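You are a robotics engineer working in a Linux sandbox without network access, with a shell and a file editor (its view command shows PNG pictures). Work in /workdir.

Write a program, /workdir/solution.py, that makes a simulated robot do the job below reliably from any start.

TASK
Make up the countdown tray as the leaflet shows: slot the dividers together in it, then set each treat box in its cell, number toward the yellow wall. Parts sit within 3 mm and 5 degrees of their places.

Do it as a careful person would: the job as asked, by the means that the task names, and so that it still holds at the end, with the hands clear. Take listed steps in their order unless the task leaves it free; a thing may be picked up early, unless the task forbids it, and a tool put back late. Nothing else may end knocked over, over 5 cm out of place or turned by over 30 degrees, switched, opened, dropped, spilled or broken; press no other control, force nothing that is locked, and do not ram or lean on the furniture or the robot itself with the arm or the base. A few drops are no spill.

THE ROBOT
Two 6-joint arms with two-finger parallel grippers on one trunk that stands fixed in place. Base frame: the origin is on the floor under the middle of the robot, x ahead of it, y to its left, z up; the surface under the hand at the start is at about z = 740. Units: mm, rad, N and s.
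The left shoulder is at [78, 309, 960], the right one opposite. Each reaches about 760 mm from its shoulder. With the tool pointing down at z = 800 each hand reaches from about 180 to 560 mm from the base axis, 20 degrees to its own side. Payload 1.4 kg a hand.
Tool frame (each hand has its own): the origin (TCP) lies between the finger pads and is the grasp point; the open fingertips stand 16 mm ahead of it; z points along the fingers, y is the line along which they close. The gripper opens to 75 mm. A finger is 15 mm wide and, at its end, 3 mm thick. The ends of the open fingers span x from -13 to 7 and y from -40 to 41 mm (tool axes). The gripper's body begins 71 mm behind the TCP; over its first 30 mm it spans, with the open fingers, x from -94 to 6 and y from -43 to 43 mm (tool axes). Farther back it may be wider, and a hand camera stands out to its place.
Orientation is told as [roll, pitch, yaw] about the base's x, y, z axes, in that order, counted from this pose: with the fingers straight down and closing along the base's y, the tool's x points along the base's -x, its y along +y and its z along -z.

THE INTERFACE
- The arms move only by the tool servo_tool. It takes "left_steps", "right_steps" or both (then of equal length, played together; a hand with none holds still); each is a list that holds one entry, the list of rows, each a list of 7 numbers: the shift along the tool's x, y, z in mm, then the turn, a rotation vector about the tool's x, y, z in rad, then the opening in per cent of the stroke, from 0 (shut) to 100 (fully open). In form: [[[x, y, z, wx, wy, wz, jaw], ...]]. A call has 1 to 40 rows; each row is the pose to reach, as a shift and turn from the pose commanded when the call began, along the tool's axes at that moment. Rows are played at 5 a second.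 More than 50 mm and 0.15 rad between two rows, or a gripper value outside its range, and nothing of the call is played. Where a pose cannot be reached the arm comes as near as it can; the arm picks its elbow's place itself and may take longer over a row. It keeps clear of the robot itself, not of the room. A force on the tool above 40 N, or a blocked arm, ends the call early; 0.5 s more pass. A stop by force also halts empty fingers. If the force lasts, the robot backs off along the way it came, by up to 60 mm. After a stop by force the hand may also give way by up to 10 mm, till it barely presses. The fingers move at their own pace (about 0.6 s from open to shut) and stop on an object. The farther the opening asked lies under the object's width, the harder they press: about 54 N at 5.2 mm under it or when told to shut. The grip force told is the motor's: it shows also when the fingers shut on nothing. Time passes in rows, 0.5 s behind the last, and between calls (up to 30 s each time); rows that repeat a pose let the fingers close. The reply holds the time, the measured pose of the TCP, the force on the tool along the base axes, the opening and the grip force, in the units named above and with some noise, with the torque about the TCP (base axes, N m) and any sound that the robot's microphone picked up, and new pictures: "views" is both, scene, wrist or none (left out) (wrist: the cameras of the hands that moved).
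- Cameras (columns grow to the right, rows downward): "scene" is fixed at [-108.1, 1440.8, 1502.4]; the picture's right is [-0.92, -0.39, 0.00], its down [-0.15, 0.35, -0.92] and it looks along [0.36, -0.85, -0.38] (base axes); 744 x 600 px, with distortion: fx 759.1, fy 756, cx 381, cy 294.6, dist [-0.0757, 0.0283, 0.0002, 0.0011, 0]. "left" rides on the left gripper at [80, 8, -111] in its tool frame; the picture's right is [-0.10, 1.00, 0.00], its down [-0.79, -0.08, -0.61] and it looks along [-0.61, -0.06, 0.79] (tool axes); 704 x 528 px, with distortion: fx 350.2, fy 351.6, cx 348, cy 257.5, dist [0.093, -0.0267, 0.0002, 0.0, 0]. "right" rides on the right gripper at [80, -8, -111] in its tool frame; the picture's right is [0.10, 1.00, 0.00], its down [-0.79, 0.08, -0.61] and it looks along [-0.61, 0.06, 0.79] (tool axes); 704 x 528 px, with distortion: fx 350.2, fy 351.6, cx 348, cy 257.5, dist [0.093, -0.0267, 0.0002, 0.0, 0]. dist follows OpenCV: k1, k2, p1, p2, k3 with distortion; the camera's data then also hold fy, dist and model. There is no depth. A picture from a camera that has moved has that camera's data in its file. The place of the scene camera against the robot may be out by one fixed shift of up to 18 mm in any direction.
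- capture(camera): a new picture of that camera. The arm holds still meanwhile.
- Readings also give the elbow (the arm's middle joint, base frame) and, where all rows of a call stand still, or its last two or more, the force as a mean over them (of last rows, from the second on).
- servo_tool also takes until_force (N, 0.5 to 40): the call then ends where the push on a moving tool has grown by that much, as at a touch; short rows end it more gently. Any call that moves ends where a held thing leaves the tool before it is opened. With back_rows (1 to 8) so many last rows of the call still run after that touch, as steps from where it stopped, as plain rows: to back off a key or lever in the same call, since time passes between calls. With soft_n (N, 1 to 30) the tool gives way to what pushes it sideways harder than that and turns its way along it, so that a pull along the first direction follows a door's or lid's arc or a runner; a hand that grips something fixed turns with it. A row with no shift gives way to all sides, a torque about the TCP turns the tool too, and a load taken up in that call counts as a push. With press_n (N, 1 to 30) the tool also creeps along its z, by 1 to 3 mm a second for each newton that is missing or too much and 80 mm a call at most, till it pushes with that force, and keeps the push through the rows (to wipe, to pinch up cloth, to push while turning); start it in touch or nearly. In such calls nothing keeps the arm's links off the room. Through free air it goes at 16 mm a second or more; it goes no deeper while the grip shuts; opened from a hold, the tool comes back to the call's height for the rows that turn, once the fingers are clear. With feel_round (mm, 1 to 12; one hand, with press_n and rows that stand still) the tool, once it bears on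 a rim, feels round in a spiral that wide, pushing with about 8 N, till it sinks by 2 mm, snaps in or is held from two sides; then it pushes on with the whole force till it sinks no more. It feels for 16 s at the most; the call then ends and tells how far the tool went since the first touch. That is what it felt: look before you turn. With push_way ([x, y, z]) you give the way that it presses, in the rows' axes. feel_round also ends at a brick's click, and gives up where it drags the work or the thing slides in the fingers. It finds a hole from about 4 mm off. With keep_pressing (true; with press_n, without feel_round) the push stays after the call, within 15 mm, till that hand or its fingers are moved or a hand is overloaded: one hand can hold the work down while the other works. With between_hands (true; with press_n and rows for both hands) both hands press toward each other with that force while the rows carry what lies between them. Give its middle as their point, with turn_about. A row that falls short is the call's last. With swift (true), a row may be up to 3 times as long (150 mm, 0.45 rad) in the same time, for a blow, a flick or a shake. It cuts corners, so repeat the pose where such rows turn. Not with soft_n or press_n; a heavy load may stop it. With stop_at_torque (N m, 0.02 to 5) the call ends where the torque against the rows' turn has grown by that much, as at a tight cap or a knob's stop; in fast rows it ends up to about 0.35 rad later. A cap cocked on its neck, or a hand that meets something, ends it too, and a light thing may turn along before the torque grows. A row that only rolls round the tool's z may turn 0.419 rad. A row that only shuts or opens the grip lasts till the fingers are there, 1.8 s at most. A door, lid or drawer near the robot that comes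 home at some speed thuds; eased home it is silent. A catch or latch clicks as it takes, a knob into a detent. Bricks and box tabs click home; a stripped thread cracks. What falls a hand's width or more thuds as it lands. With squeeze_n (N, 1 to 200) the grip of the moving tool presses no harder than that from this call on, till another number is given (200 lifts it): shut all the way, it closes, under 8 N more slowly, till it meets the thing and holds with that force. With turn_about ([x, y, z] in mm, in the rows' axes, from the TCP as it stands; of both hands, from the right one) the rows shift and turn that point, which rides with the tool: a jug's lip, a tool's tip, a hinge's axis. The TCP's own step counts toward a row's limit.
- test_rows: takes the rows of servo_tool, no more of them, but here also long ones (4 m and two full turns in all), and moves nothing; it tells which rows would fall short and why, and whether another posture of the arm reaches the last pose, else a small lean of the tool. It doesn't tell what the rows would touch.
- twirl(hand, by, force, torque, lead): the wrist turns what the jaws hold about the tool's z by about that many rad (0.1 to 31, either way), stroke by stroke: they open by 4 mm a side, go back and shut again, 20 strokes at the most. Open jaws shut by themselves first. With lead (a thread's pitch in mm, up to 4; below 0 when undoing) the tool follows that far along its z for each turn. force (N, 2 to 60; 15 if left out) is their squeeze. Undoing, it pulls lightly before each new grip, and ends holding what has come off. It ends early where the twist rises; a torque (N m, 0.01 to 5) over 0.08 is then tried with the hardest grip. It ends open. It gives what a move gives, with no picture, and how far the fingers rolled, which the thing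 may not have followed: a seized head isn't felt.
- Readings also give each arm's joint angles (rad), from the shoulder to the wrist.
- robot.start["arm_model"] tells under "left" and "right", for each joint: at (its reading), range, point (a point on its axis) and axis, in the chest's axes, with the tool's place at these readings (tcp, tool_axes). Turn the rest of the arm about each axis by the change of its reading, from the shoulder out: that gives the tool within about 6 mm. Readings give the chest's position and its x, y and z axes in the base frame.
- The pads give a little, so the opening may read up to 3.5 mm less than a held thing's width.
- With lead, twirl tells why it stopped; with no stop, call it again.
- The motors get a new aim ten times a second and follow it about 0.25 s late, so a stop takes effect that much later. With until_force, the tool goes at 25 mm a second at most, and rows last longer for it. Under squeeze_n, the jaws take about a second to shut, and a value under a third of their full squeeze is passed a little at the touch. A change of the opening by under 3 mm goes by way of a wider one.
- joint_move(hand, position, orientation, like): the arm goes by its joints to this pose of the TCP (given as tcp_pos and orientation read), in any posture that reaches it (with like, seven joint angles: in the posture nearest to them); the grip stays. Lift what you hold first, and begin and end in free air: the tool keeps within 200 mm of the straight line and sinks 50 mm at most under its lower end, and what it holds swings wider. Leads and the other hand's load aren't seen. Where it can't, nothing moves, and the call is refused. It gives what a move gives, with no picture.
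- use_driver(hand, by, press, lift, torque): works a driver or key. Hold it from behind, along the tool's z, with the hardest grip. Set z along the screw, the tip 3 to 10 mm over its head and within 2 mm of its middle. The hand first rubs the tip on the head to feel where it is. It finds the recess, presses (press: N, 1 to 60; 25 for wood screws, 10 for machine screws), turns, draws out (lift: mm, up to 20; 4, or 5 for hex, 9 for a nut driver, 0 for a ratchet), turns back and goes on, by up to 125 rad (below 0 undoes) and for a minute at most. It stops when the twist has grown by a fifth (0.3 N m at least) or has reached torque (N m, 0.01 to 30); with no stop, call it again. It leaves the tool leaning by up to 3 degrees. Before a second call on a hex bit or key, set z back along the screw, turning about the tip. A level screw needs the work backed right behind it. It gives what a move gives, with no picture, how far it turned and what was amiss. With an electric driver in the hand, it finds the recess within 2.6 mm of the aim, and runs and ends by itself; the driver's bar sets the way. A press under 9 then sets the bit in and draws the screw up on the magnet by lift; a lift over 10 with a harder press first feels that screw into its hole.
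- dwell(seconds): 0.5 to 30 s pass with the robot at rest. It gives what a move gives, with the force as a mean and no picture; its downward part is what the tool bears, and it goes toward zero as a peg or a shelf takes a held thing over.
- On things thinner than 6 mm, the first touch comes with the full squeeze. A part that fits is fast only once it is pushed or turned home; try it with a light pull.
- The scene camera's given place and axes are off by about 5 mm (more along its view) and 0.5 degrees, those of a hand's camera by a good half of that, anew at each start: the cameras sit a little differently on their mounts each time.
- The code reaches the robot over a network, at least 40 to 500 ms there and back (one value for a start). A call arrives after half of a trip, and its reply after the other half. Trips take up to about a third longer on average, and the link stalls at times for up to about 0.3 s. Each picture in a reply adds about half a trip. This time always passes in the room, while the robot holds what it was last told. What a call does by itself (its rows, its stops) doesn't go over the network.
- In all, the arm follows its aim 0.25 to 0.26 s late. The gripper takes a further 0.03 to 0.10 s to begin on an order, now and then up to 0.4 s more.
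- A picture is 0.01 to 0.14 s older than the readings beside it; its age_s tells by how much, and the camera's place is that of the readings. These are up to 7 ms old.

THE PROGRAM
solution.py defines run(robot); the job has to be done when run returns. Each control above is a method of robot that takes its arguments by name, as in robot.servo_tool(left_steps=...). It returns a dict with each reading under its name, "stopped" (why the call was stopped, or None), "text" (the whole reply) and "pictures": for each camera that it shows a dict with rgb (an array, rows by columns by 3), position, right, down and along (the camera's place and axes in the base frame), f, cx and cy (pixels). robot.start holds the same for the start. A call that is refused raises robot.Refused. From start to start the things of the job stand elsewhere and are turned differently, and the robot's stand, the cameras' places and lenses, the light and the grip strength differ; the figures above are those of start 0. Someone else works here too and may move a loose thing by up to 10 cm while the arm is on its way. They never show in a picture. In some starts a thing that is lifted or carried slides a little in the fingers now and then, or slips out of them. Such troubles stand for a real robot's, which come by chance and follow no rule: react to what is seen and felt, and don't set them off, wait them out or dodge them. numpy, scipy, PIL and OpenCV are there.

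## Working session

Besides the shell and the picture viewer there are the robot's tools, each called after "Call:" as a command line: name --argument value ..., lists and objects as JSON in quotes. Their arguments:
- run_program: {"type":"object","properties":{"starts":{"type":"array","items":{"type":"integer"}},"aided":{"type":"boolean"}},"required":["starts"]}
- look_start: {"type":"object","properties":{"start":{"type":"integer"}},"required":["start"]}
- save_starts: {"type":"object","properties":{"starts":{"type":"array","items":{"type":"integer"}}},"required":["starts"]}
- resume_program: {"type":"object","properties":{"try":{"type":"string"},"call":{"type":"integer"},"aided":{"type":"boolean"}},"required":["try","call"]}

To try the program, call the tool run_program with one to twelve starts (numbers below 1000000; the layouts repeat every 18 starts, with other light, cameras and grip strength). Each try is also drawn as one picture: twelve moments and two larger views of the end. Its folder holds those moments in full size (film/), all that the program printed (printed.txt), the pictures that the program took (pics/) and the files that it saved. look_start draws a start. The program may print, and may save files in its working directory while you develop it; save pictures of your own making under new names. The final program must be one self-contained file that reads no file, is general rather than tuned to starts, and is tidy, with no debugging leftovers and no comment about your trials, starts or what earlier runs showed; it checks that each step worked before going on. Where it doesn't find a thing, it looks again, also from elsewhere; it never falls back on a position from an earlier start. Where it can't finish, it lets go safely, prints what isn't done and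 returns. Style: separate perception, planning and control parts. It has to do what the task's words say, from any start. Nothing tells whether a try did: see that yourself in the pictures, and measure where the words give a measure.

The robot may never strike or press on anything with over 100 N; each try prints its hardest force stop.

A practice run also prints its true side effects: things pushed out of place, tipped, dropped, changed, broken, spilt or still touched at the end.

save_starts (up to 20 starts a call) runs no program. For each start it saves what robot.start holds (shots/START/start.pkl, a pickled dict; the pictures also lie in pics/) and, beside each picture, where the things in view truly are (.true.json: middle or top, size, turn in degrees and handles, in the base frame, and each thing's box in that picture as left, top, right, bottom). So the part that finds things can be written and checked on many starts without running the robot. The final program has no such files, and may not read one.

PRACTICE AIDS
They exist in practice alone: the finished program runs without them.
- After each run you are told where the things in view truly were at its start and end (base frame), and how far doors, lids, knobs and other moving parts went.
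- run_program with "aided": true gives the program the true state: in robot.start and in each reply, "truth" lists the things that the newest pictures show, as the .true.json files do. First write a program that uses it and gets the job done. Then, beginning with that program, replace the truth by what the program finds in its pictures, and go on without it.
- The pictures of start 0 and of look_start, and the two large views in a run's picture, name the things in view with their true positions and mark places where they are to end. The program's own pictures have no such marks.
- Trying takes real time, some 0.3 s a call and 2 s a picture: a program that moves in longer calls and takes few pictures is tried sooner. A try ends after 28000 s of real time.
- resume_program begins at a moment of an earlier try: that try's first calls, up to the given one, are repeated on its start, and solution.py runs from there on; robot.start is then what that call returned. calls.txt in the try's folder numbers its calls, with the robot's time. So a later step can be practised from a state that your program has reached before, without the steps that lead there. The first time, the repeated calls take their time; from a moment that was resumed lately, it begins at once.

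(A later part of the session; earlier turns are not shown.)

```bash
cd /workdir; cat src/p4_things.py
```

```text
# ---- Colours ------------------------------------------------------------------------------

def mat_grey(board):
    """The mat's colour beside the grid lines that a fit of the board has found, if there are enough of them."""
    found = board.matches[np.abs(board.errors) < 0.8]
    lines = found[((found[:, :3] > np.add(MAT[0], 1)) & (found[:, :3] < np.add(MAT[1], (-1, -1, 1)))).all(1)]
    return 1.03 * np.median(board.view.sample(lines[:, 5:7] + 3 * lines[:, 3:5]), axis=0) if len(lines) >= 30 else None


class Palette:
    """How the things' colours look in a picture in which the mat has the colour `grey`."""

    def __init__(self, grey):
        self.grey = grey
        names, shades = [], []
        for name, red, green, darkest, lightest in COLOURS:
            for light in np.exp(np.arange(math.log(darkest), math.log(lightest) + 0.06, 0.12)):
                shade = np.minimum(0.03 * light * np.array([red, green, 100 - red - green]) * grey, 255)
                if name == "white" or shade.min() < 228:
                    names.append(name)
                    shades.append(shade)
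        self.names, self.shades = np.array(names), self.features(np.array(shades))

    def features(self, colours):
        balanced = colours / self.grey + 0.02
        light = balanced.sum(-1, keepdims=True)
        return np.concatenate([100 * balanced / light - 33.3, 8 * np.log(light / 3)], -1).astype(np.float32)

    def _distances(self, colours, shades):
        features = self.features(colours)
        return (features ** 2).sum(-1, keepdims=True) - 2 * features @ shades.T + (shades ** 2).sum(-1)

    def name(self, colours):
        return self.names[self._distances(colours, self.shades).argmin(-1)]

    def distance(self, colours, name):
        return np.sqrt(np.maximum(self._distances(colours, self.shades[self.names == name]).min(-1), 0))

    def fits(self, colours, name):
        """Which colours are that one, or hardly to be told from it."""
        distances = np.sqrt(np.maximum(self._distances(colours, self.shades), 0))
        return distances[..., self.names == name].min(-1) < distances.min(-1) + 1.0


def outline_matches(view, pose, points, ways, reach, colour, weight=0.5):
    """Edges that have this colour on their inner side."""
    across = Profiles(view, pose, points, ways, reach)
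    own = view.palette.fits(across.colours, colour)
    brightness = across.colours @ (0.3, 0.59, 0.11)
    tint = sum(across.slope(across.colours[..., channel] - brightness) ** 2 for channel in (0, 2))
    strength = np.sqrt(across.slope(brightness) ** 2 + 0.3 * tint)
    strength *= np.where(across.at(own, -2) & across.at(own, -3), 0.3, 1.0)
    return across.matches(strength, across.at(own, 2) | across.at(own, 3), 0.025 * view.level, weight)


def crease_matches(view, pose, points, ways, reach, colour, weight=0.5, contrast=0.05):
    """Steps in brightness that have this colour on both sides."""
    across = Profiles(view, pose, points, ways, reach)
    own = view.palette.fits(across.colours, colour)
    return across.matches(np.abs(across.slope(across.light)), across.at(own, 3) & across.at(own, -3), contrast * view.level, weight)


def share_in_colour(view, pose, points, colour):
    """How many of these points of a thing show, and which share of those has the colour."""
    seen = apply(pose, points)
    own = view.palette.fits(view.sample(view.project(seen[view.shows(seen)])), colour)
    return len(own), float(own.mean()) if len(own) else 0.0


def pixels_for(view, pose, covariance, size):
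    """How far off in the picture the edges of a thing of this size may lie."""
    deviations = np.sqrt(np.diag(covariance))
    return 2.5 * view.focal[0] * (deviations[:3].max() + size * deviations[3:].max()) / np.linalg.norm(pose[:3, 3])


# ---- The tray and the dividers -------------------------------------------------------------

def fit_tray(view, tray, covariance, dividers=()):
    """Fit the tray, together with the dividers that sit in it, given as colour and place."""
    def find_edges(pose, reach):
        eye = inverse(pose)[:3, 3]
        points, ways = block_edges(eye, TRAY, 3)
        crisp = (points[:, 0] > TRAY[0][0]) | (points[:, 2] > 0)     # the foot of the yellow wall is blurred
        found = [mat_border_matches(view, pose, points[crisp], ways[crisp], reach)]
        if reach <= 4:
            points, ways = join([block_edges(eye, TRAY, 3, faces_seen=2), far_rims(eye)])
            for colour in ("wood", "yellow"):
                found.append(crease_matches(view, pose, points, ways, reach, colour, 0.3))
            for colour, place in dividers:
                points, ways = block_edges(apply(inverse(place), eye), DIVIDER, 4)
                top = (points[:, 2] == DIVIDER[1][2]) & (np.abs(points[:, 0]) < 75)
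                found.append(outline_matches(view, pose, apply(place, points[top]), ways[top] @ place[:3, :3].T, reach, colour, 0.03))
        return np.vstack(found)

    expected = inverse(view.camera) @ tray
    return Fit(view, expected, covariance, find_edges, reaches_from(max(12, pixels_for(view, expected, covariance, 100))))


def follow_tray(view, tray, dividers):
    """Fit the tray at about this pose; it counts as pushed aside only if that explains far more edges."""
    stayed = fit_tray(view, tray, spread((1, 1, 0.1), (0.05, 0.05, 0.5)), dividers)
    pushed = fit_tray(view, tray, spread((12, 12, 0.1), (0.05, 0.05, 6)), dividers)
    return pushed if pushed.inliers > 1.2 * stayed.inliers + 25 else stayed


def tray_is_gone(view, tray, white_boxes):
    """Whether the bare mat shows where the tray should be. White boxes are left out: in the shade they look like the mat."""
    points = [(x, y, z) for x in np.linspace(-76, 76, 9) for y in np.linspace(-76, 76, 9) for z in (6, 26)]
    seen = apply(inverse(view.camera) @ tray, points)
    for box in white_boxes:
        to_box = inverse(box) @ view.camera
        seen = seen[~ray_hits_block(to_box[:3, 3], apply(to_box, 2 * seen), *np.add(BOX, [[-3], [3]]))]
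    colours = view.sample(view.project(seen[view.shows(seen)]))
    return len(colours) >= 20 and (view.palette.name(colours) == "grey").mean() > 0.12


def find_tray(view, around):
    """The best fit of the tray within a hand's width of this pose."""
    steps = np.arange(-90, 91, 30)
    rough = [fit_tray(view, shift(x, y) @ around, spread((15, 15, 0.1), (0.05, 0.05, 10))) for x in steps for y in steps]
    places = [flat(view.camera @ fit.pose) for fit in sorted(rough, key=lambda fit: -fit.inliers)[:8]]
    return max((fit_tray(view, place, spread((2, 2, 0.1), (0.05, 0.05, 1))) for place in places), key=lambda fit: fit.inliers)


def far_rims(eye):
    """Upper edges of those inner walls of the tray that face the eye."""
    (_, _, _), (half, _, top) = LINER
    lines = [(np.zeros((0, 3)), np.zeros((0, 3)))]
    for quarter in range(4):
        wall = turn(z=quarter * 90 * DEG)
        if apply(inverse(wall), eye)[0] < half - 40:
            lines.append(points_along(apply(wall, (half, -half, top)), apply(wall, (half, half, top)), 3, 3))
    return join(lines)


def divider_edges(eye, faces_seen):
    """Points on a divider's outline or creases, clear of its slots, and closer together on its short edges."""
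    points, ways = block_edges(eye, DIVIDER, 2.5, faces_seen, 2.0)
    kept = (np.abs(np.abs(points[:, 0]) - CELL_PITCH / 2) > 4) & (ways[:, 1] == 0)
    ends, end_ways = block_edges(eye, DIVIDER, 0.4, faces_seen, 0.9)
    for end in ends:
        if end[2] == 0:
            end += (0, 0, DIVIDER_BEVEL) if eye[2] > abs(eye[0] - end[0]) else (-math.copysign(DIVIDER_BEVEL, end[0]), 0, 0)
    return join([(points[kept], ways[kept]), (ends[end_ways[:, 1] != 0], end_ways[end_ways[:, 1] != 0])])


def fit_divider(view, expected, covariance, colour, start=None):
    """Fit a divider; `expected` is its pose in the camera's frame."""
    def find_edges(pose, reach):
        eye = inverse(pose)[:3, 3]
        found = [outline_matches(view, pose, *divider_edges(eye, 1), reach, colour)]
        if reach <= 4:
            found.append(crease_matches(view, pose, *divider_edges(eye, 2), reach, colour, 0.3, 0.03))
        return np.vstack(found)

    return Fit(view, expected, covariance, find_edges, reaches_from(pixels_for(view, expected, covariance, 40)), start)


def divider_shows(view, pose, colour):
    """Whether the upper edge of a divider at this pose in the board frame has this colour in the picture."""
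    count, share = share_in_colour(view, inverse(view.camera) @ pose, points_along((-76, 0, 25), (76, 0, 25), 4)[0], colour)
    return count >= 12 and share > 0.75


# ---- The treat boxes ---------------------------------------------------------------------------

BOX_SEEN = ((-23.0, -23.0, 1.7), (23.0, 23.0, 42.2))               # the box without its bevelled foot
LID_HALF, LID_SKIRT = 23.4, 33.0
LID = np.array([(x, y, BOX_SEEN[1][2]) for x in np.linspace(-20, 20, 17) for y in np.linspace(-20, 20, 17)])
MIDDLE = shift(z=22)
QUARTERS = [turn(z=quarter * 90 * DEG) for quarter in range(4)]


def behind_knob(eye, points, margin):
    """Which points of a box the knob, grown by a margin, hides from the eye."""
    rays = eye - points
    to_top = (KNOB_TOP + margin - points[:, 2]) / np.maximum(rays[:, 2], 1e-3)
    to_axis = (KNOB_X, 0) - points[:, :2]
    nearest = np.clip((to_axis * rays[:, :2]).sum(1) / np.maximum((rays[:, :2] ** 2).sum(1), 1e-3), 0, to_top)
    return np.linalg.norm(to_axis - nearest[:, None] * rays[:, :2], axis=1) < KNOB_RADIUS + margin


def box_edges(eye, faces_seen):
    """Points on a box's outline or creases; its lid is a little wider than its body."""
    points, ways = block_edges(eye, BOX_SEEN, 2.5, faces_seen, 2.5)
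    points[points[:, 2] > LID_SKIRT, :2] *= LID_HALF / BOX_SEEN[1][0]
    return points, ways


def box_faces(eye):
    """Points on the plain parts of the faces that the eye sees."""
    lid = [(x, y, BOX[1][2]) for x in (-18, -9, 0) for y in (-19, -14, 14, 19)]
    side = np.array([(BOX[1][0], y, z) for y in (-18, -6, 6, 18) for z in (8, 22, 36)])
    return np.vstack([lid] + [apply(way, side) for way in QUARTERS if apply(inverse(way), eye)[0] > BOX[1][0] + 0.15 * eye[2]])


def fit_box(view, expected, covariance, colour, start=None, above=0.0):
    """Fit a box, or what lies above some height of it; `expected` is its pose in the camera's frame."""
    def find_edges(pose, reach):
        eye = inverse(pose)[:3, 3]
        found = []
        for faces_seen, matcher in ((1, outline_matches), (2, crease_matches))[:1 if reach > 10 else 2]:
            points, ways = box_edges(eye, faces_seen)
            free = ((points[:, 2] < BOX_SEEN[1][2]) | ~behind_knob(eye, points, 1)) & (points[:, 2] > above)
            found.append(matcher(view, pose, points[free], ways[free], reach, colour))
        return np.vstack(found)

    fit = Fit(view, expected, covariance, find_edges, reaches_from(pixels_for(view, expected, covariance, 30)), start)
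    eye = inverse(fit.pose)[:3, 3]
    outline, faces = box_edges(eye, 1)[0], box_faces(eye)
    outline = apply(fit.pose, outline[outline[:, 2] > above])
    fit.shown = float(view.shows(outline, 4).mean())
    fit.support = fit.inliers / max(fit.shown * len(outline), 20)
    fit.colour = share_in_colour(view, fit.pose, faces[faces[:, 2] > above], colour)[1]
    fit.fallen = False
    return fit


def knob_points(eye):
    """Points on the knob's top and on that side of it which faces the eye."""
    angles = math.atan2(eye[1], eye[0] - KNOB_X) + np.array([-0.7, 0, 0.7])
    side = [(KNOB_X + KNOB_RADIUS * math.cos(angle), KNOB_RADIUS * math.sin(angle), BOX[1][2] + z) for angle in angles for z in (3, 7, 11)]
    return np.array(side + [(KNOB_X + x, y, KNOB_TOP) for x in (-3, 3) for y in (-3, 3)])


def find_knob(view, pose):
    """Which quarter turn of a fitted box explains its lid best, by what lead, and how wooden the knob then looks."""
    lid = LID[view.shows(apply(pose, LID))]
    if len(lid) < 0.3 * len(LID):
        return QUARTERS[0], 0.0, 0.0
    features = view.palette.features(view.sample(view.project(apply(pose, lid))))
    plain = np.median(features, axis=0)
    marked = np.clip(np.linalg.norm(features - plain, axis=1) / 3 - 1, 0, 1)
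    scores, knobs = [], []
    for way in QUARTERS:
        eye, points = inverse(pose @ way)[:3, 3], apply(inverse(way), lid)
        stray = ~behind_knob(eye, points, 2) & ((points[:, 0] > 1) | (np.abs(points[:, 1]) > 8))
        seen = apply(pose @ way, knob_points(eye))
        colours = view.sample(view.project(seen[view.shows(seen)]))
        to_lid, to_wood = np.linalg.norm(view.palette.features(colours) - plain, axis=1), view.palette.distance(colours, "wood")
        knobs.append(np.clip(2 * (to_lid - to_wood) / (to_lid + to_wood + 1), -1, 1).mean() if len(colours) >= 5 else 0.0)
        scores.append(knobs[-1] - marked[stray].sum() / 25)
    second, best = np.argsort(scores)[2:]
    return QUARTERS[best], scores[best] - scores[second], knobs[best]


def resting(x, y, yaw):
    """Pose of a box that stands at this place, and its covariance: on the mat's edge it leans."""
    pose = shift(x, y) @ turn(z=yaw)
    feet = apply(pose, LID * BOX[1][0] / LID[:, 0].max())[:, :2]
    on_mat = ((feet > np.array(MAT[0][:2]) + 3) & (feet < np.array(MAT[1][:2]) - 3)).all(1)
    near_mat = ((feet > np.array(MAT[0][:2]) - 8) & (feet < np.array(MAT[1][:2]) + 8)).all(1)
    if on_mat.all() or not near_mat.any():
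        return shift(z=0 if on_mat.all() else TABLE) @ pose, spread((4, 4, 0.4), (0.4, 0.4, 6))
    return shift(z=TABLE / 2) @ pose, spread((4, 4, 2), (6, 6, 6))


def refit_box(view, pose, colour):
    """Fit a standing box from about this pose in the board frame, and see which way its knob lies."""
    start = inverse(view.camera) @ pose
    for _ in range(2):
        expected, covariance = resting(*pose[:2, 3], heading(pose))
        fit = fit_box(view, inverse(view.camera) @ expected, covariance, colour, start)
        start, pose = fit.pose, view.camera @ fit.pose
    way, fit.knob_lead, fit.knob = find_knob(view, fit.pose)
    fit.pose, fit.place = fit.pose @ way, pose @ way
    return fit


def box_fit_is_good(fit):
    return fit.shown > 0.45 and fit.support > 0.65 and fit.colour > 0.6 and fit.knob > 0.2


def box_fit_quality(fit):
    """For choosing among sightings of a box: near, whole and with a plain knob is best."""
    return min(fit.support, 1.0) * fit.shown * min(fit.knob_lead + 0.5, 1.0) / np.linalg.norm(fit.pose[:3, 3])


def ground_point(view, pixel, height):
    """Where a pixel's sight line comes down to this height; None if it does not, within reach."""
    ray = view.camera[:3, :3] @ view.rays(pixel)[0]
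    length = (height - view.camera[2, 3]) / min(ray[2], -1e-6)
    return view.camera[:3, 3] + length * ray if 0 < length < 900 else None


def labels(view):
    """The name of each pixel's colour, in half the picture's resolution; empty where the hand is."""
    if view.labels is None:
        view.labels = view.palette.name(cv2.resize(view.rgb, None, fx=0.5, fy=0.5, interpolation=cv2.INTER_AREA))
        view.labels[view.hidden[::2, ::2] > 0] = ""
    return view.labels


def colour_spots(view, colour):
    """Places on the table, best first, where a box-sized patch of the colour stands out."""
    x, y = np.meshgrid(np.arange(-400, 330, 8.0), np.arange(-900, 900, 8.0))
    points = np.c_[x.ravel(), y.ravel(), np.full(x.size, 20.0)]
    seen = apply(inverse(view.camera), points)
    near = view.shows(seen) & (np.linalg.norm(seen, axis=1) < 800) & (seen[:, 2] > 0.5 * np.linalg.norm(seen, axis=1))
    points, pixels, radii = points[near], view.project(seen[near]) / 2, 13 * view.focal[0] / seen[near, 2:]

    def count(mask, size):
        sums = cv2.integral(mask.astype(np.uint8))
        (left, top), (right, bottom) = (np.clip(pixels + way * size * radii, 0, mask.shape[::-1]).astype(int).T for way in (-1, 1))
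        return sums[bottom, right] - sums[top, right] - sums[bottom, left] + sums[top, left]

    (own_inner, own_outer), (inner, outer) = ([count(mask, size) for size in (0.8, 1.8)] for mask in (labels(view) == colour, labels(view) != ""))
    filled = own_inner / np.maximum(inner, 1.2 * radii[:, 0] ** 2)
    scores = np.where(filled > 0.45, filled - (own_outer - own_inner) / np.maximum(outer - inner, 1), 0)
    spots = []
    while len(spots) < 3 and len(scores) and scores.max() > 0.25:
        spots.append(points[scores.argmax()])
        scores[np.linalg.norm(points - spots[-1], axis=1) < 55] = 0
    return spots


def slide_onto_colour(view, colour, poses):
    """These poses of a box, each shifted at its height to where its outline covers the colour best; the best come first."""
    border, scored = 300, []
    own = np.pad((labels(view) == colour) * 2.0 - (labels(view) != ""), border).astype(np.float32)
    for pose in poses:
        outline = view.project(apply(inverse(view.camera) @ pose, corners(*BOX))) / 2 + border
        low, size = outline.min(0).astype(int), np.minimum(np.ptp(outline, axis=0).astype(int) + 2, border)
        shape = cv2.fillConvexPoly(np.zeros(size[::-1], np.float32), cv2.convexHull(np.round(outline - low).astype(np.int32)), 1)
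        slack, middle = size.max() // 3, (pose @ MIDDLE)[:3, 3]
        window = own[max(low[1] - slack, 0):low[1] + size[1] + slack, max(low[0] - slack, 0):low[0] + size[0] + slack]
        if window.shape == tuple(size[::-1] + 2 * slack):
            _, score, _, place = cv2.minMaxLoc(cv2.matchTemplate(window, shape, cv2.TM_CCORR))
            moved = ground_point(view, view.project(apply(inverse(view.camera), middle)) + 2 * (np.array(place) - slack), middle[2])
            scored += [] if moved is None else [(score, shift(*(moved - middle)) @ pose)]
    return [pose for _, pose in sorted(scored, key=lambda entry: -entry[0])]


def find_box(view, colour):
    """The best fit of a box of this colour that stands upright anywhere in the picture, or None."""
    fits = []
    for spot in colour_spots(view, colour):
        poses = slide_onto_colour(view, colour, [resting(*spot[:2], yaw)[0] for yaw in np.arange(0, 90, 10) * DEG])
        unlike = [pose for pose in poses if abs(wrap(4 * (heading(pose) - heading(poses[0])))) > 100 * DEG]
        fits += [refit_box(view, pose, colour) for pose in poses[:1] + unlike[:1]]
    return max(filter(box_fit_is_good, fits), key=lambda fit: fit.support, default=None)


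# ---- A box that has fallen ---------------------------------------------------------------------

ATTITUDES = [turn(z=yaw * DEG) @ turn(y=tilt * DEG) for tilt, period in ((0, 90), (15, 360), (30, 360), (45, 180)) for yaw in range(0, period, 15)]


def turned_over(pose, about_x=0.0, about_y=0.0):
    return pose @ MIDDLE @ turn(x=about_x) @ turn(y=about_y) @ inverse(MIDDLE)


def stands(pose):
    """Whether a box at this pose stands on the table or the mat."""
    return lean(pose) < 12 * DEG and pose[2, 3] < 2.5


def refit_fallen_box(view, pose, colour, millimetres=4, degrees=5):
    """Fit a box that may lie or lean in any way, from about this pose in the board frame."""
    covariance = adjoint(MIDDLE) @ spread(millimetres, degrees) @ adjoint(MIDDLE).T
    fit = fit_box(view, inverse(view.camera) @ pose, covariance, colour)
    fit.place, fit.fallen = view.camera @ fit.pose, True
    return fit


def fallen_fit_is_good(fit, tray):
    """Whether a fit is good, and puts the box where it can rest: on the table or on the tray, but not in the leaflet."""
    middle, lowest = (fit.place @ MIDDLE)[:3, 3], apply(fit.place, np.vstack([corners(*BOX), corners(*KNOB)]))[:, 2].min()
    over_tray = np.abs(apply(inverse(tray), middle)[:2]).max() < TRAY[1][0]
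    in_leaflet = ((middle > LEAFLET[0]) & (middle < LEAFLET[1])).all()
    rests = TABLE - 14 < lowest < (KNOB_TOP + 10 if over_tray else 9) and not in_leaflet
    return rests and fit.shown > 0.6 and fit.support > 0.75 and fit.colour > 0.7


def find_lid(view, fit, colour):
    """Turn a fit so that it has its lid at the right end. False if the picture does not tell."""
    if inverse(fit.pose @ MIDDLE)[2, 3] < 0:
        fit.pose = turned_over(fit.pose, math.pi)
    way, lead, knob = find_knob(view, fit.pose)
    facing = unit(inverse(fit.pose)[:3, 3] - (0, 0, BOX[1][2]))[2]
    count, share = share_in_colour(view, fit.pose, LID, colour)
    has_knob, plain = knob > 0.3 and lead > 0.3 and share < 0.93, count > 0.8 * len(LID) and share > 0.95
    fit.lid = (facing, knob, lead, count, share)  # DEV
    fit.pose = turned_over(fit.pose, math.pi) if plain else fit.pose @ way
    fit.place = view.camera @ fit.pose
    return facing > 0.3 and (has_knob or plain)


def find_fallen_box(view, colour, tray):
    """The best fit of a box of this colour in any attitude, or None; `sure` tells whether its lid was made out."""
    fits = []
    for spot in colour_spots(view, colour):
        ray = (view.camera[:3, 3] - spot) / (view.camera[2, 3] - spot[2])
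        poses = [shift(*(spot + rise * ray)) @ attitude @ inverse(MIDDLE) for rise in (0, 25, 50) for attitude in ATTITUDES]
        poses = slide_onto_colour(view, colour, poses)
        rough = [refit_fallen_box(view, pose, colour, 8, 8) for pose in poses[:3] + poses[3:30:3]]
        for best in sorted(rough, key=lambda fit: -fit.inliers)[:2]:
            for over in ((0, 0), (90 * DEG, 0), (0, 90 * DEG)):
                fit = refit_fallen_box(view, turned_over(best.place, *over), colour, 8, 5)
                fits.append(refit_fallen_box(view, fit.place, colour))
    fit = max((fit for fit in fits if fallen_fit_is_good(fit, tray)), key=lambda fit: fit.inliers, default=None)
    if fit is not None:
        rivals = [other.inliers for other in fits if abs(other.place[:3, 2] @ fit.place[:3, 2]) < 0.7]
        fit.sure = find_lid(view, fit, colour) and max(rivals, default=0) < 0.95 * fit.inliers
        fit.rival = max(rivals, default=0)  # DEV
    return fit


# ---- Parts in the fingers, and in the tray ---------------------------------------------------------

PADS = shift(z=6)                                    # where the fingers bear on a part, in the tool frame


def fit_held(view, mount, held, part):
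    """Fit a part that had the pose `held` in the tool frame; it may have slid or pivoted in the fingers since."""
    fitter, slack, pivots = ((fit_box, spread((1.5, 0.6, 2), (2, 4, 3)), (0, -8, 8, -16, 16, -24, 24)) if part.shape is BOX else
                             (fit_divider, spread((1.5, 0.05, 2.5), (0.08, 3, 0.08)), (0, -3, 3, -7, 7, -12, 12)))
    to_part = adjoint(inverse(held) @ PADS)
    fits = []
    for pivot, slide in itertools.product(pivots, (0, 4)):
        start = inverse(mount) @ PADS @ turn(y=pivot * DEG) @ shift(z=slide) @ inverse(PADS) @ held
        fit = fitter(view, inverse(mount) @ held, to_part @ slack @ to_part.T, part.colour, start)
        fit.held = mount @ fit.pose
        change = pose_step(inverse(PADS) @ fit.held @ inverse(held) @ PADS)
        fits.append((fit.inliers - 2 * math.sqrt(change @ np.linalg.solve(slack, change)), fit))
    return max(fits, key=lambda scored: scored[0])[1]


def fit_seated_box(view, seat, colour):
    """Fit the lid of a box that should sit at this pose in the board frame; `place` is where it is."""
    expected = inverse(view.camera) @ seat
    fits = [fit_box(view, expected, spread((1.5, 1.5, 5), (3, 3, 3)), colour, expected @ shift(z=height), above=40) for height in (0, 7)]
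    fit = max(fits, key=lambda fit: fit.inliers)
    way, lead, fit.knob = find_knob(view, fit.pose)
    fit.place = view.camera @ fit.pose @ (way if lead > 0.6 else QUARTERS[0])
    return fit


def seated_fit_is_good(fit):
    return fit.shown > 0.4 and fit.support > 0.7 and fit.colour > 0.6


def fit_seated_divider(view, seat, colour):
    """Fit a divider that should sit at this pose in the board frame; `place` is where it is."""
    expected = inverse(view.camera) @ seat
    starts = [expected @ shift(z=height) @ turn(y=tilt * DEG) for height, tilt in ((0, 0), (5, 0), (11, 0), (5, 3.5), (5, -3.5))]
    fits = [fit_divider(view, expected, spread((0.3, 0.25, 5), (0.5, 3, 0.15)), colour, start) for start in starts]
    fit = max(fits, key=lambda fit: fit.inliers - 0.5 * np.linalg.norm((fit.pose - expected)[:3, 3]))
    fit.place = view.camera @ fit.pose
    return fit
```

```bash
cd /workdir; cat src/p5_plan.py
```

```text
# ======================================================================================
# Planning: what stands where, which grasp to take, and which way to go
# ======================================================================================

TRAY_WALL = ((LINER[1][0], TRAY[0][1], 0.0), TRAY[1])
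TRAY_BOTTOM = (TRAY[0], (TRAY[1][0], TRAY[1][1], TRAY_FLOOR))
FURNITURE = [(np.eye(4), MAT), (np.eye(4), ((-900, -1500, -100), (900, 1500, TABLE))),
             (shift(210, 0, TABLE) @ turn(y=35 * DEG), ((0, -330, 0), (60, 250, 330)))]       # mat, table, leaflet
WALLS = [(np.eye(4), ((-900, -1000, -100), (900, -655, 900))), (np.eye(4), ((-900, 610, -100), (900, 1000, 900))),
         (np.eye(4), ((405, -1000, -100), (900, 1000, 900)))]      # and the next desk; all with room for the wrist's motor
ROBOT_BODY = [((-200, -460, 700), (175, 460, 900)), ((-200, -380, 700), (125, 380, 1050))]   # in the base frame
FINGER_REACH = FINGER_SECTIONS[0][0]                 # of the fingertips beyond the TCP
OPEN = 75.0
DIVIDER_TILT = 5 * DEG
YAWS = np.arange(0, 360, 15) * DEG
PITCHES = np.array([-20, -10, 0, 8, 16, 24, 32, 40, 48, 56, 61]) * DEG
RIGHTING_COST = 4.0
STAGING_X, STAGING_YS = -168.0, (0, 60, -60, 130, -130, 220, -220, 320, -320)    # board x, and y in the base frame

# A way to hold a part: how far the fingers open to take it and to let it go, how hard they may squeeze it,
# and between which values they read when they hold it. A box's body is thin card.
Grip = collections.namedtuple("Grip", "opening release squeeze gaps")
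ON_DIVIDER = Grip(20.0, 10.0, 200, (0.8, 4.5))
ON_KNOB = Grip(32.0, 24.0, 200, (9.0, 17.0))
ON_BODY = Grip(OPEN, OPEN, 7, (39.0, 60.0))

# One transfer of a part. The grasp is the tool's pose in the part's frame, `goal` is None for its place in the tray,
# and `flip` is the turn with which a divider goes there.
Move = collections.namedtuple("Move", "cost hand grip grasp goal flip", defaults=(None, 0.0))


class Part:
    """A divider or a box: its place in the tray's frame, and its pose where it was last seen loose."""

    def __init__(self, colour, shape, place):
        self.colour, self.shape, self.place = colour, shape, place
        self.name = colour + (" treat box" if shape is BOX else " divider")
        self.solids = (BOX, KNOB) if shape is BOX else (DIVIDER,)
        self.pose, self.seated = None, False
        self.grip = None
        self.gripped = self.held = None              # its pose in the tool frame: when it was taken, and as last seen
        self.lost_at = None                          # where to begin a search for it, if one is needed

    def lose(self, around):
        self.pose, self.lost_at = None, around


class Scene:
    """What is known of the things on the table."""

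    def __init__(self):
        self.tray = np.eye(4)
        self.base = None                             # the robot's base frame
        self.dividers = [Part(colour, DIVIDER, place) for colour, place in DIVIDER_STEPS]
        self.boxes = [Part(colour, BOX, place) for colour, place in BOX_STEPS.items()]
        self.failures = []                           # tool poses at which a step went wrong

    def blocks(self, skip=None):
        """All obstacles but one part, as poses and bounds."""
        blocks = FURNITURE + WALLS + [(self.base, bounds) for bounds in ROBOT_BODY] + [(self.tray, TRAY_BOTTOM)]
        blocks += [(self.tray @ turn(z=quarter * 90 * DEG), TRAY_WALL) for quarter in range(4)]
        for part in self.dividers + self.boxes:
            pose = self.tray @ part.place if part.seated else part.pose
            if part is not skip and pose is not None:
                blocks += [(pose, bounds) for bounds in part.solids]
        return blocks

    def in_tray(self, pose, margin=0.0):
        return np.abs((inverse(self.tray) @ pose)[:2, 3]).max() < TRAY[1][0] + margin

    def sits_right(self, part, pose):
        """Whether a part that is seen at this pose is in its place."""
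        error = inverse(self.tray @ part.place) @ pose
        if part.shape is DIVIDER:
            return error[2, 3] + DIVIDER[1][0] * abs(error[2, 0]) < 3.5
        return np.linalg.norm(error[:2, 3]) < 2.8 and error[2, 3] < 3.5 and max(abs(heading(error)), lean(error)) < 4.5 * DEG

    def blocked(self, part):
        """Whether another box lies in or over a box's cell."""
        others = [other.pose @ MIDDLE for other in self.boxes if other is not part and other.pose is not None and not other.seated]
        return any(np.abs((inverse(self.tray @ part.place) @ pose)[:2, 3]).max() < 2 * BOX[1][0] for pose in others)

    def spare_places(self, part):
        """Where a held part can be put back, best first: where it was taken, if it stood there, or on a free place."""
        if part.shape is BOX and lean(part.pose) > 45 * DEG:
            return [part.pose]
        if part.shape is BOX:
            spots = sorted(staging_spots(self, part), key=lambda spot: abs(spot[1, 3] - part.pose[1, 3]))
            free = [spot @ turn(z=heading(part.pose)) @ shift(-KNOB_X) for spot in spots]
        else:
            taken = [other.pose[1, 3] for other in self.dividers if other.pose is not None and not other.seated]
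            free = [shift(y=y) for y in RACK if all(abs(y - other) > 10 for other in taken)]
        return ([part.pose] if stands(part.pose) and not self.in_tray(part.pose) else []) + free


def hand_balls(hand, gap):
    """Balls, as rows of centre and radius in the tool frame, that stand for the hand and its camera."""
    balls = [(90, 8 * SIDE[hand], -120, 28), (45, 0, -110, 15), (-44, 0, -166, 80)]
    balls += [(x, y, -75, 14) for x in (-85, -55, -25, 0) for y in (-50, -25, 0, 25, 50)]
    levels, fars, thicknesses = np.array(FINGER_SECTIONS[::-1]).T
    for z in (FINGER_REACH, 8, 3, -3, -10, -18, -28, -40, -54):
        far, thickness = np.interp(z, levels, fars), np.interp(z, levels, thicknesses)
        balls += [(x, way * (gap / 2 + thickness), z, 0) for way in (-1, 1) for x in (far, (far + FINGER_FACE) / 2, FINGER_FACE)]
    return np.array(balls, float)


def part_balls(part):
    """Points on the edges of a held part, as balls in the tool frame."""
    edges = [points_along(a, b, 10)[0] for a, b in itertools.combinations(corners(*part.shape), 2) if (a != b).sum() == 1]
    points = np.vstack(edges + [corners(*solid) for solid in part.solids])
    return np.c_[apply(part.held, points), np.zeros(len(points))]


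def distances(poses, balls, blocks):
    """The least distance between the balls and each block (columns), for each tool pose (rows)."""
    poses = np.array(poses)
    centres = np.einsum("nij,mj->nmi", poses[:, :3, :3], balls[:, :3]) + poses[:, None, :3, 3]
    columns = []
    for pose, (low, high) in blocks:
        local = apply(inverse(pose), centres)
        outside = np.maximum(np.maximum(low - local, local - high), 0)
        columns.append((np.sqrt((outside ** 2).sum(-1)) - balls[:, 3]).min(1))
    return np.array(columns).T


def clearance(poses, balls, blocks):
    return distances(poses, balls, blocks).min(1)


def clear_of_walls(model, joints):
    """These joint readings, with the arm turned inward as far as the room's walls ask for."""
    joints = joints.copy()
    while joints[0] < 0 and clearance([model.tool(joints)], hand_balls(model.hand, OPEN), WALLS)[0] < 25:
        joints[0] += 0.05
    return joints


def posture_cost(model, pose):
    joints = model.joints_for(pose, rounds=0)
    margin = joint_margin(joints)
    return 0.12 / margin + 0.15 * joints[5] ** 2 + 0.5 * (joints[4] - math.pi / 2) ** 2 if margin > 0.05 else math.inf


def backed_off(pose):
    """Where the hand waits before it takes a part at this tool pose, and after it has let go."""
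    return shift(z=15) @ pose @ shift(z=-40)


def working_costs(scene, part, model, poses, gap, lift):
    """How awkward it is to work on a part at each of these tool poses, and at the same poses moved by `lift`."""
    costs = np.array([posture_cost(model, pose) for pose in poses])
    usable = np.flatnonzero(np.isfinite(costs))
    if len(usable):
        poses, balls, blocks = np.array(poses)[usable], hand_balls(model.hand, gap), scene.blocks(part)
        room = np.minimum(clearance(poses, balls, blocks), clearance(backed_off(poses), balls, blocks))
        costs[usable] += np.where(room > 2, 4 / np.maximum(room, 1) ** 1.3, np.inf)
        costs[usable] += [0.3 * posture_cost(model, lift @ pose) for pose in poses]
        for failure in scene.failures:
            near = np.linalg.norm((poses - failure)[:, :3, 3], axis=1) < 90
            costs[usable] += near * np.exp(-((poses - failure)[:, :3, :3] ** 2).sum((1, 2)) / 0.15)
    return costs


def divider_grasp(offset, pitch):
    return hand_pose((offset, 0, 11 + 8 * math.sin(abs(pitch))), 0, pitch) @ shift(z=-FINGER_REACH)


def tilted_divider(inward, sideways, height, tilt, swing=0.0):
    """A divider's pose in the frame of its seat, told by its near lower corner and turned about that."""
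    return shift(DIVIDER[0][0] + inward, sideways, height) @ turn(z=swing) @ turn(y=-tilt) @ shift(DIVIDER[1][0])


def plan_divider(scene, models, part):
    """The easiest way to take a divider from the rack to its grooves, or None."""
    choices = list(itertools.product((-42, -15, -10, -5, 0, 5), np.arange(-10, 46, 2.5) * DEG))
    grasps = [divider_grasp(*choice) for choice in choices]
    own = np.array([(pitch / (30 * DEG)) ** 2 + ((offset + 3) / 25) ** 2 for offset, pitch in choices])
    moves = []
    for hand, model in models.items():
        picks = working_costs(scene, part, model, [part.pose @ grasp for grasp in grasps], ON_DIVIDER.opening, shift(z=30))
        for flip in (0.0, math.pi):
            slot = scene.tray @ part.place @ turn(z=flip)
            hover = slot @ tilted_divider(0, 0, RIM + 10, DIVIDER_TILT) @ inverse(slot)
            costs = own + 0.5 * picks + working_costs(scene, part, model, [slot @ grasp for grasp in grasps], ON_DIVIDER.release, hover)
            moves.append(Move(costs.min(), hand, ON_DIVIDER, grasps[costs.argmin()], flip=flip))
    return cheapest(moves)


def knob_grasp(yaw, pitch):
    """The fingertips' lowest corner comes to lie close by the knob's axis, just over the lid."""
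    corner = 0.85 * FINGER_FACE * np.clip(pitch / (30 * DEG), -1, 1)
    height = BOX[1][2] + 2.7 + (FINGER_FACE - abs(corner)) * math.sin(abs(pitch))
    return hand_pose((KNOB_X, 0, height), yaw, pitch) @ shift(-corner, 0, -FINGER_REACH)


def plan_box(scene, models, part, detour_cost):
    """The easiest way to take a box to its cell, or to a free spot for a new grasp; None if there is none."""
    grasps = [[knob_grasp(yaw, pitch) for pitch in PITCHES] for yaw in YAWS]

    def table(pose, gap=ON_KNOB.opening, lift=20):
        poses = [pose @ grasp for row in grasps for grasp in row]
        return {hand: working_costs(scene, part, model, poses, gap, shift(z=lift)).reshape(len(YAWS), -1) for hand, model in models.items()}

    def best(costs, hand, goal=None, extra=0.0):
        yaw, pitch = np.unravel_index(costs.argmin(), costs.shape)
        return Move(costs.min() + extra, hand, ON_KNOB, grasps[yaw][pitch], goal)

    tipping = (PITCHES / (35 * DEG)) ** 2
    picks = {hand: 0.5 * costs + 0.3 * tipping for hand, costs in table(part.pose).items()}
    places = {hand: costs + tipping for hand, costs in table(scene.tray @ part.place, ON_KNOB.release, 65).items()}
    moves = [best(picks[hand] + places[hand], hand) for hand in models]
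    if min(move.cost for move in moves) > min(costs.min() for costs in places.values()) + detour_cost:
        for spot in staging_spots(scene, part):
            stays = table(spot @ shift(-KNOB_X))
            for steps, yaw in enumerate(YAWS):
                turned = {hand: 0.4 * np.roll(costs, -steps, axis=0) for hand, costs in stays.items()}
                onward = min((turned[hand] + places[hand]).min() for hand in models) + detour_cost
                moves += [best(picks[hand] + turned[hand], hand, spot @ turn(z=yaw) @ shift(-KNOB_X), onward) for hand in models]
    return cheapest(moves)


def body_grasps(way):
    """Grasps on a lying box whose x points up after the quarter turn `way`: across its sides, or from knob to bottom."""
    grasps = []
    for angle, yaw in itertools.product(np.arange(-60, 61, 15) * DEG, (0, math.pi)):
        grasps += [way @ MIDDLE @ turn(y=90 * DEG + angle) @ hand_pose((0, 0, 8), yaw, 0),
                   shift(KNOB_X, 0, KNOB_TOP / 2) @ way @ turn(z=angle) @ turn(y=90 * DEG) @ hand_pose((0, 0, -7), yaw + 90 * DEG, 0)]
    return [grasp @ shift(z=-FINGER_REACH) for grasp in grasps]


def plan_righting(scene, models, part):
    """The easiest way to stand up a fallen box, or else to lay it down better turned for that; None if there is none."""
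    def table(poses):
        """Costs by hand, by pose of the box and by grasp."""
        tools = [pose @ grasp for pose in poses for grasp in grasps]
        costs = [working_costs(scene, part, model, tools, grip.opening, shift(z=30)) for model in models.values()]
        return np.reshape(costs, (len(models), len(poses), len(grasps)))

    way = max(QUARTERS, key=lambda way: (part.pose @ way)[2, 0])
    spots = [spot @ turn(z=yaw) for spot in staging_spots(scene, part) for yaw in YAWS[::2]]
    standing = [spot @ inverse(way) for spot in spots]
    lying = [spot @ shift(z=BOX[1][0]) @ turn(y=-90 * DEG) @ inverse(way @ MIDDLE) for spot in spots]
    turned_away = np.array([abs(heading(spot)) for spot in spots])   # of the lid, from the robot
    steep_grasps = [knob_grasp(yaw, pitch * DEG) for yaw in YAWS[::2] for pitch in (-61, -48, -35, 48, 61)]
    moves = []
    for grip, grasps in ((ON_KNOB, steep_grasps), (ON_BODY, body_grasps(way))) if spots else ():
        stand, lie = table(standing), table(lying)
        onward = np.minimum((lie + stand.min(1, keepdims=True)).min((0, 2)), 30 + 10 * turned_away)
        costs = table([part.pose]) + np.concatenate([stand, 0.5 * lie + onward[:, None] + 1], 1) + RIGHTING_COST
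        hand, goal, grasp = np.unravel_index(costs.argmin(), costs.shape)
        moves.append(Move(costs.min(), list(models)[hand], grip, grasps[grasp], (standing + lying)[goal]))
    return cheapest(moves)


def staging_spots(scene, part):
    """Free places on the table in front of the mat, where a box can be set down for a new grasp."""
    spots = [shift(STAGING_X, apply(scene.base, (STAGING_X - scene.base[0, 3], y, 0))[1], TABLE) for y in STAGING_YS]
    raised = [block for block in scene.blocks(part) if block[1][1][2] > 0]
    return [spot for spot, room in zip(spots, clearance(spots, np.array([[0, 0, 25, 43.0]]), raised)) if room > 12]


def plan_lookouts(scene, models, point, distance, axis):
    """Hands and tool poses, best first and from differing sides, that see a point, rather along this axis if there is one."""
    lookouts = []
    for hand, model in models.items():
        sight = apply(model.mount, distance * unit(np.array([0, -0.3, 1.0])))
        for yaw in YAWS[::3]:
            poses = [hand_pose(point, yaw, pitch) @ shift(*-sight) for pitch in PITCHES[1:]]
            costs = np.array([posture_cost(model, pose) for pose in poses]) + (PITCHES[1:] / (30 * DEG)) ** 2
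            costs += [6 * (1 - abs(unit(point - (pose @ model.mount)[:3, 3]) @ axis)) for pose in poses]
            costs[clearance(poses, hand_balls(hand, OPEN), scene.blocks()) < 30] = math.inf
            lookouts.append((costs.min(), hand, poses[costs.argmin()]))
    return [(hand, pose) for cost, hand, pose in sorted(lookouts, key=lambda lookout: lookout[0]) if math.isfinite(cost)]


def plan_side_views(scene, model, pose, seat):
    """Tool poses beside and above this one, easiest first, from which the camera sees the face of a divider."""
    poses = [shift(*(way * seat[:3, 1] + (0, 0, up))) @ pose for way in (-75, 75) for up in (30, 55)]
    room = clearance(poses, hand_balls(model.hand, 20), scene.blocks())
    return [poses[index] for index in np.argsort([min(posture_cost(model, pose), 100) for pose in poses] + 200.0 * (room < 12))[:2]]


def cheapest(moves):
    return min((move for move in moves if move and math.isfinite(move.cost)), key=lambda move: move.cost, default=None)


def sweep(model, start, end, bow):
    """Tool poses from one to another: on a straight line, or with `bow` 1 on an arc about the shoulder."""
    root = model.root[:3, 3] * (1, 1, 0)

    def polar(pose):
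        x, y, z = pose[:3, 3] - root
        return np.array([math.hypot(x, y), math.atan2(y, x), z, wrap(math.atan2(-pose[0, 1], pose[1, 1]) - math.atan2(y, x))])

    first, last = polar(start), polar(end)
    tips = [rotation((0, 0, -ends[1] - ends[3])) @ pose[:3, :3] for ends, pose in ((first, start), (last, end))]
    tipping = rotation_vector(tips[0].T @ tips[1])
    angle = math.hypot(last[1] + last[3] - first[1] - first[3], np.linalg.norm(tipping))
    poses = []
    for share in np.linspace(0, 1, 2 + int(max(np.linalg.norm((end - start)[:3, 3]) / 38, angle / 0.115))):
        radius, azimuth, z, yaw = first + share * (last - first)
        arc = root + (radius * math.cos(azimuth), radius * math.sin(azimuth), z)
        position = bow * arc + (1 - bow) * (start + share * (end - start))[:3, 3]
        poses.append(frame(rotation((0, 0, azimuth + yaw)) @ tips[0] @ rotation(share * tipping), position))
    return poses


def shaft(model, pose, height, balls, blocks):
    """Joint readings on the way from a tool pose straight up to a height, as well as the arm can, and the room there.

    What comes no nearer on the way than it is at its foot does not count.
    """
    rise = max(height - pose[2, 3], 0)
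    path = [within_range(model.joints_for(shift(z=z) @ pose, rounds=1)) for z in np.linspace(0, rise, 2 + int(rise / 13))]
    rooms = distances([model.tool(joints) for joints in path], balls, blocks)
    return path[3:-1:3], rooms[rooms < rooms[0] - 2].min(initial=math.inf)


def plan_route(model, start, goal, balls, blocks):
    """Joint readings for the lowest clear way: straight up, across, and straight down. None if there is no way."""
    routes, lowest = [], min(start[2, 3], goal[2, 3])
    if np.linalg.norm((goal - start)[:2, 3]) > 150:                  # high enough for a box that was moved meanwhile
        lowest = max(lowest, KNOB_TOP + 10 - (balls[:, :3] @ start[2, :3] - balls[:, 3]).min())
    for height, bow in itertools.product(lowest + np.arange(0, 181, 12), (0, 1)):
        poses = sweep(model, *(shift(z=max(0, height - pose[2, 3])) @ pose for pose in (start, goal)), bow)
        path = np.array([within_range(model.joints_for(pose, rounds=1)) for pose in poses])
        (up, room_up), (down, room_down) = (shaft(model, pose, height, balls, blocks) for pose in (start, goal))
        room = min(clearance([model.tool(joints) for joints in path], balls, blocks).min(), room_up, room_down)
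        if room > 4 and np.abs(np.diff(path, axis=0)).max() < 0.6:
            routes.append((min(room, 14) - 0.04 * height, [*up, path[0], *path, path[-1], *down[::-1], model.joints_for(goal)]))
            if room > 14:
                break
    return max(routes, key=lambda route: route[0], default=(0, None))[1]
```

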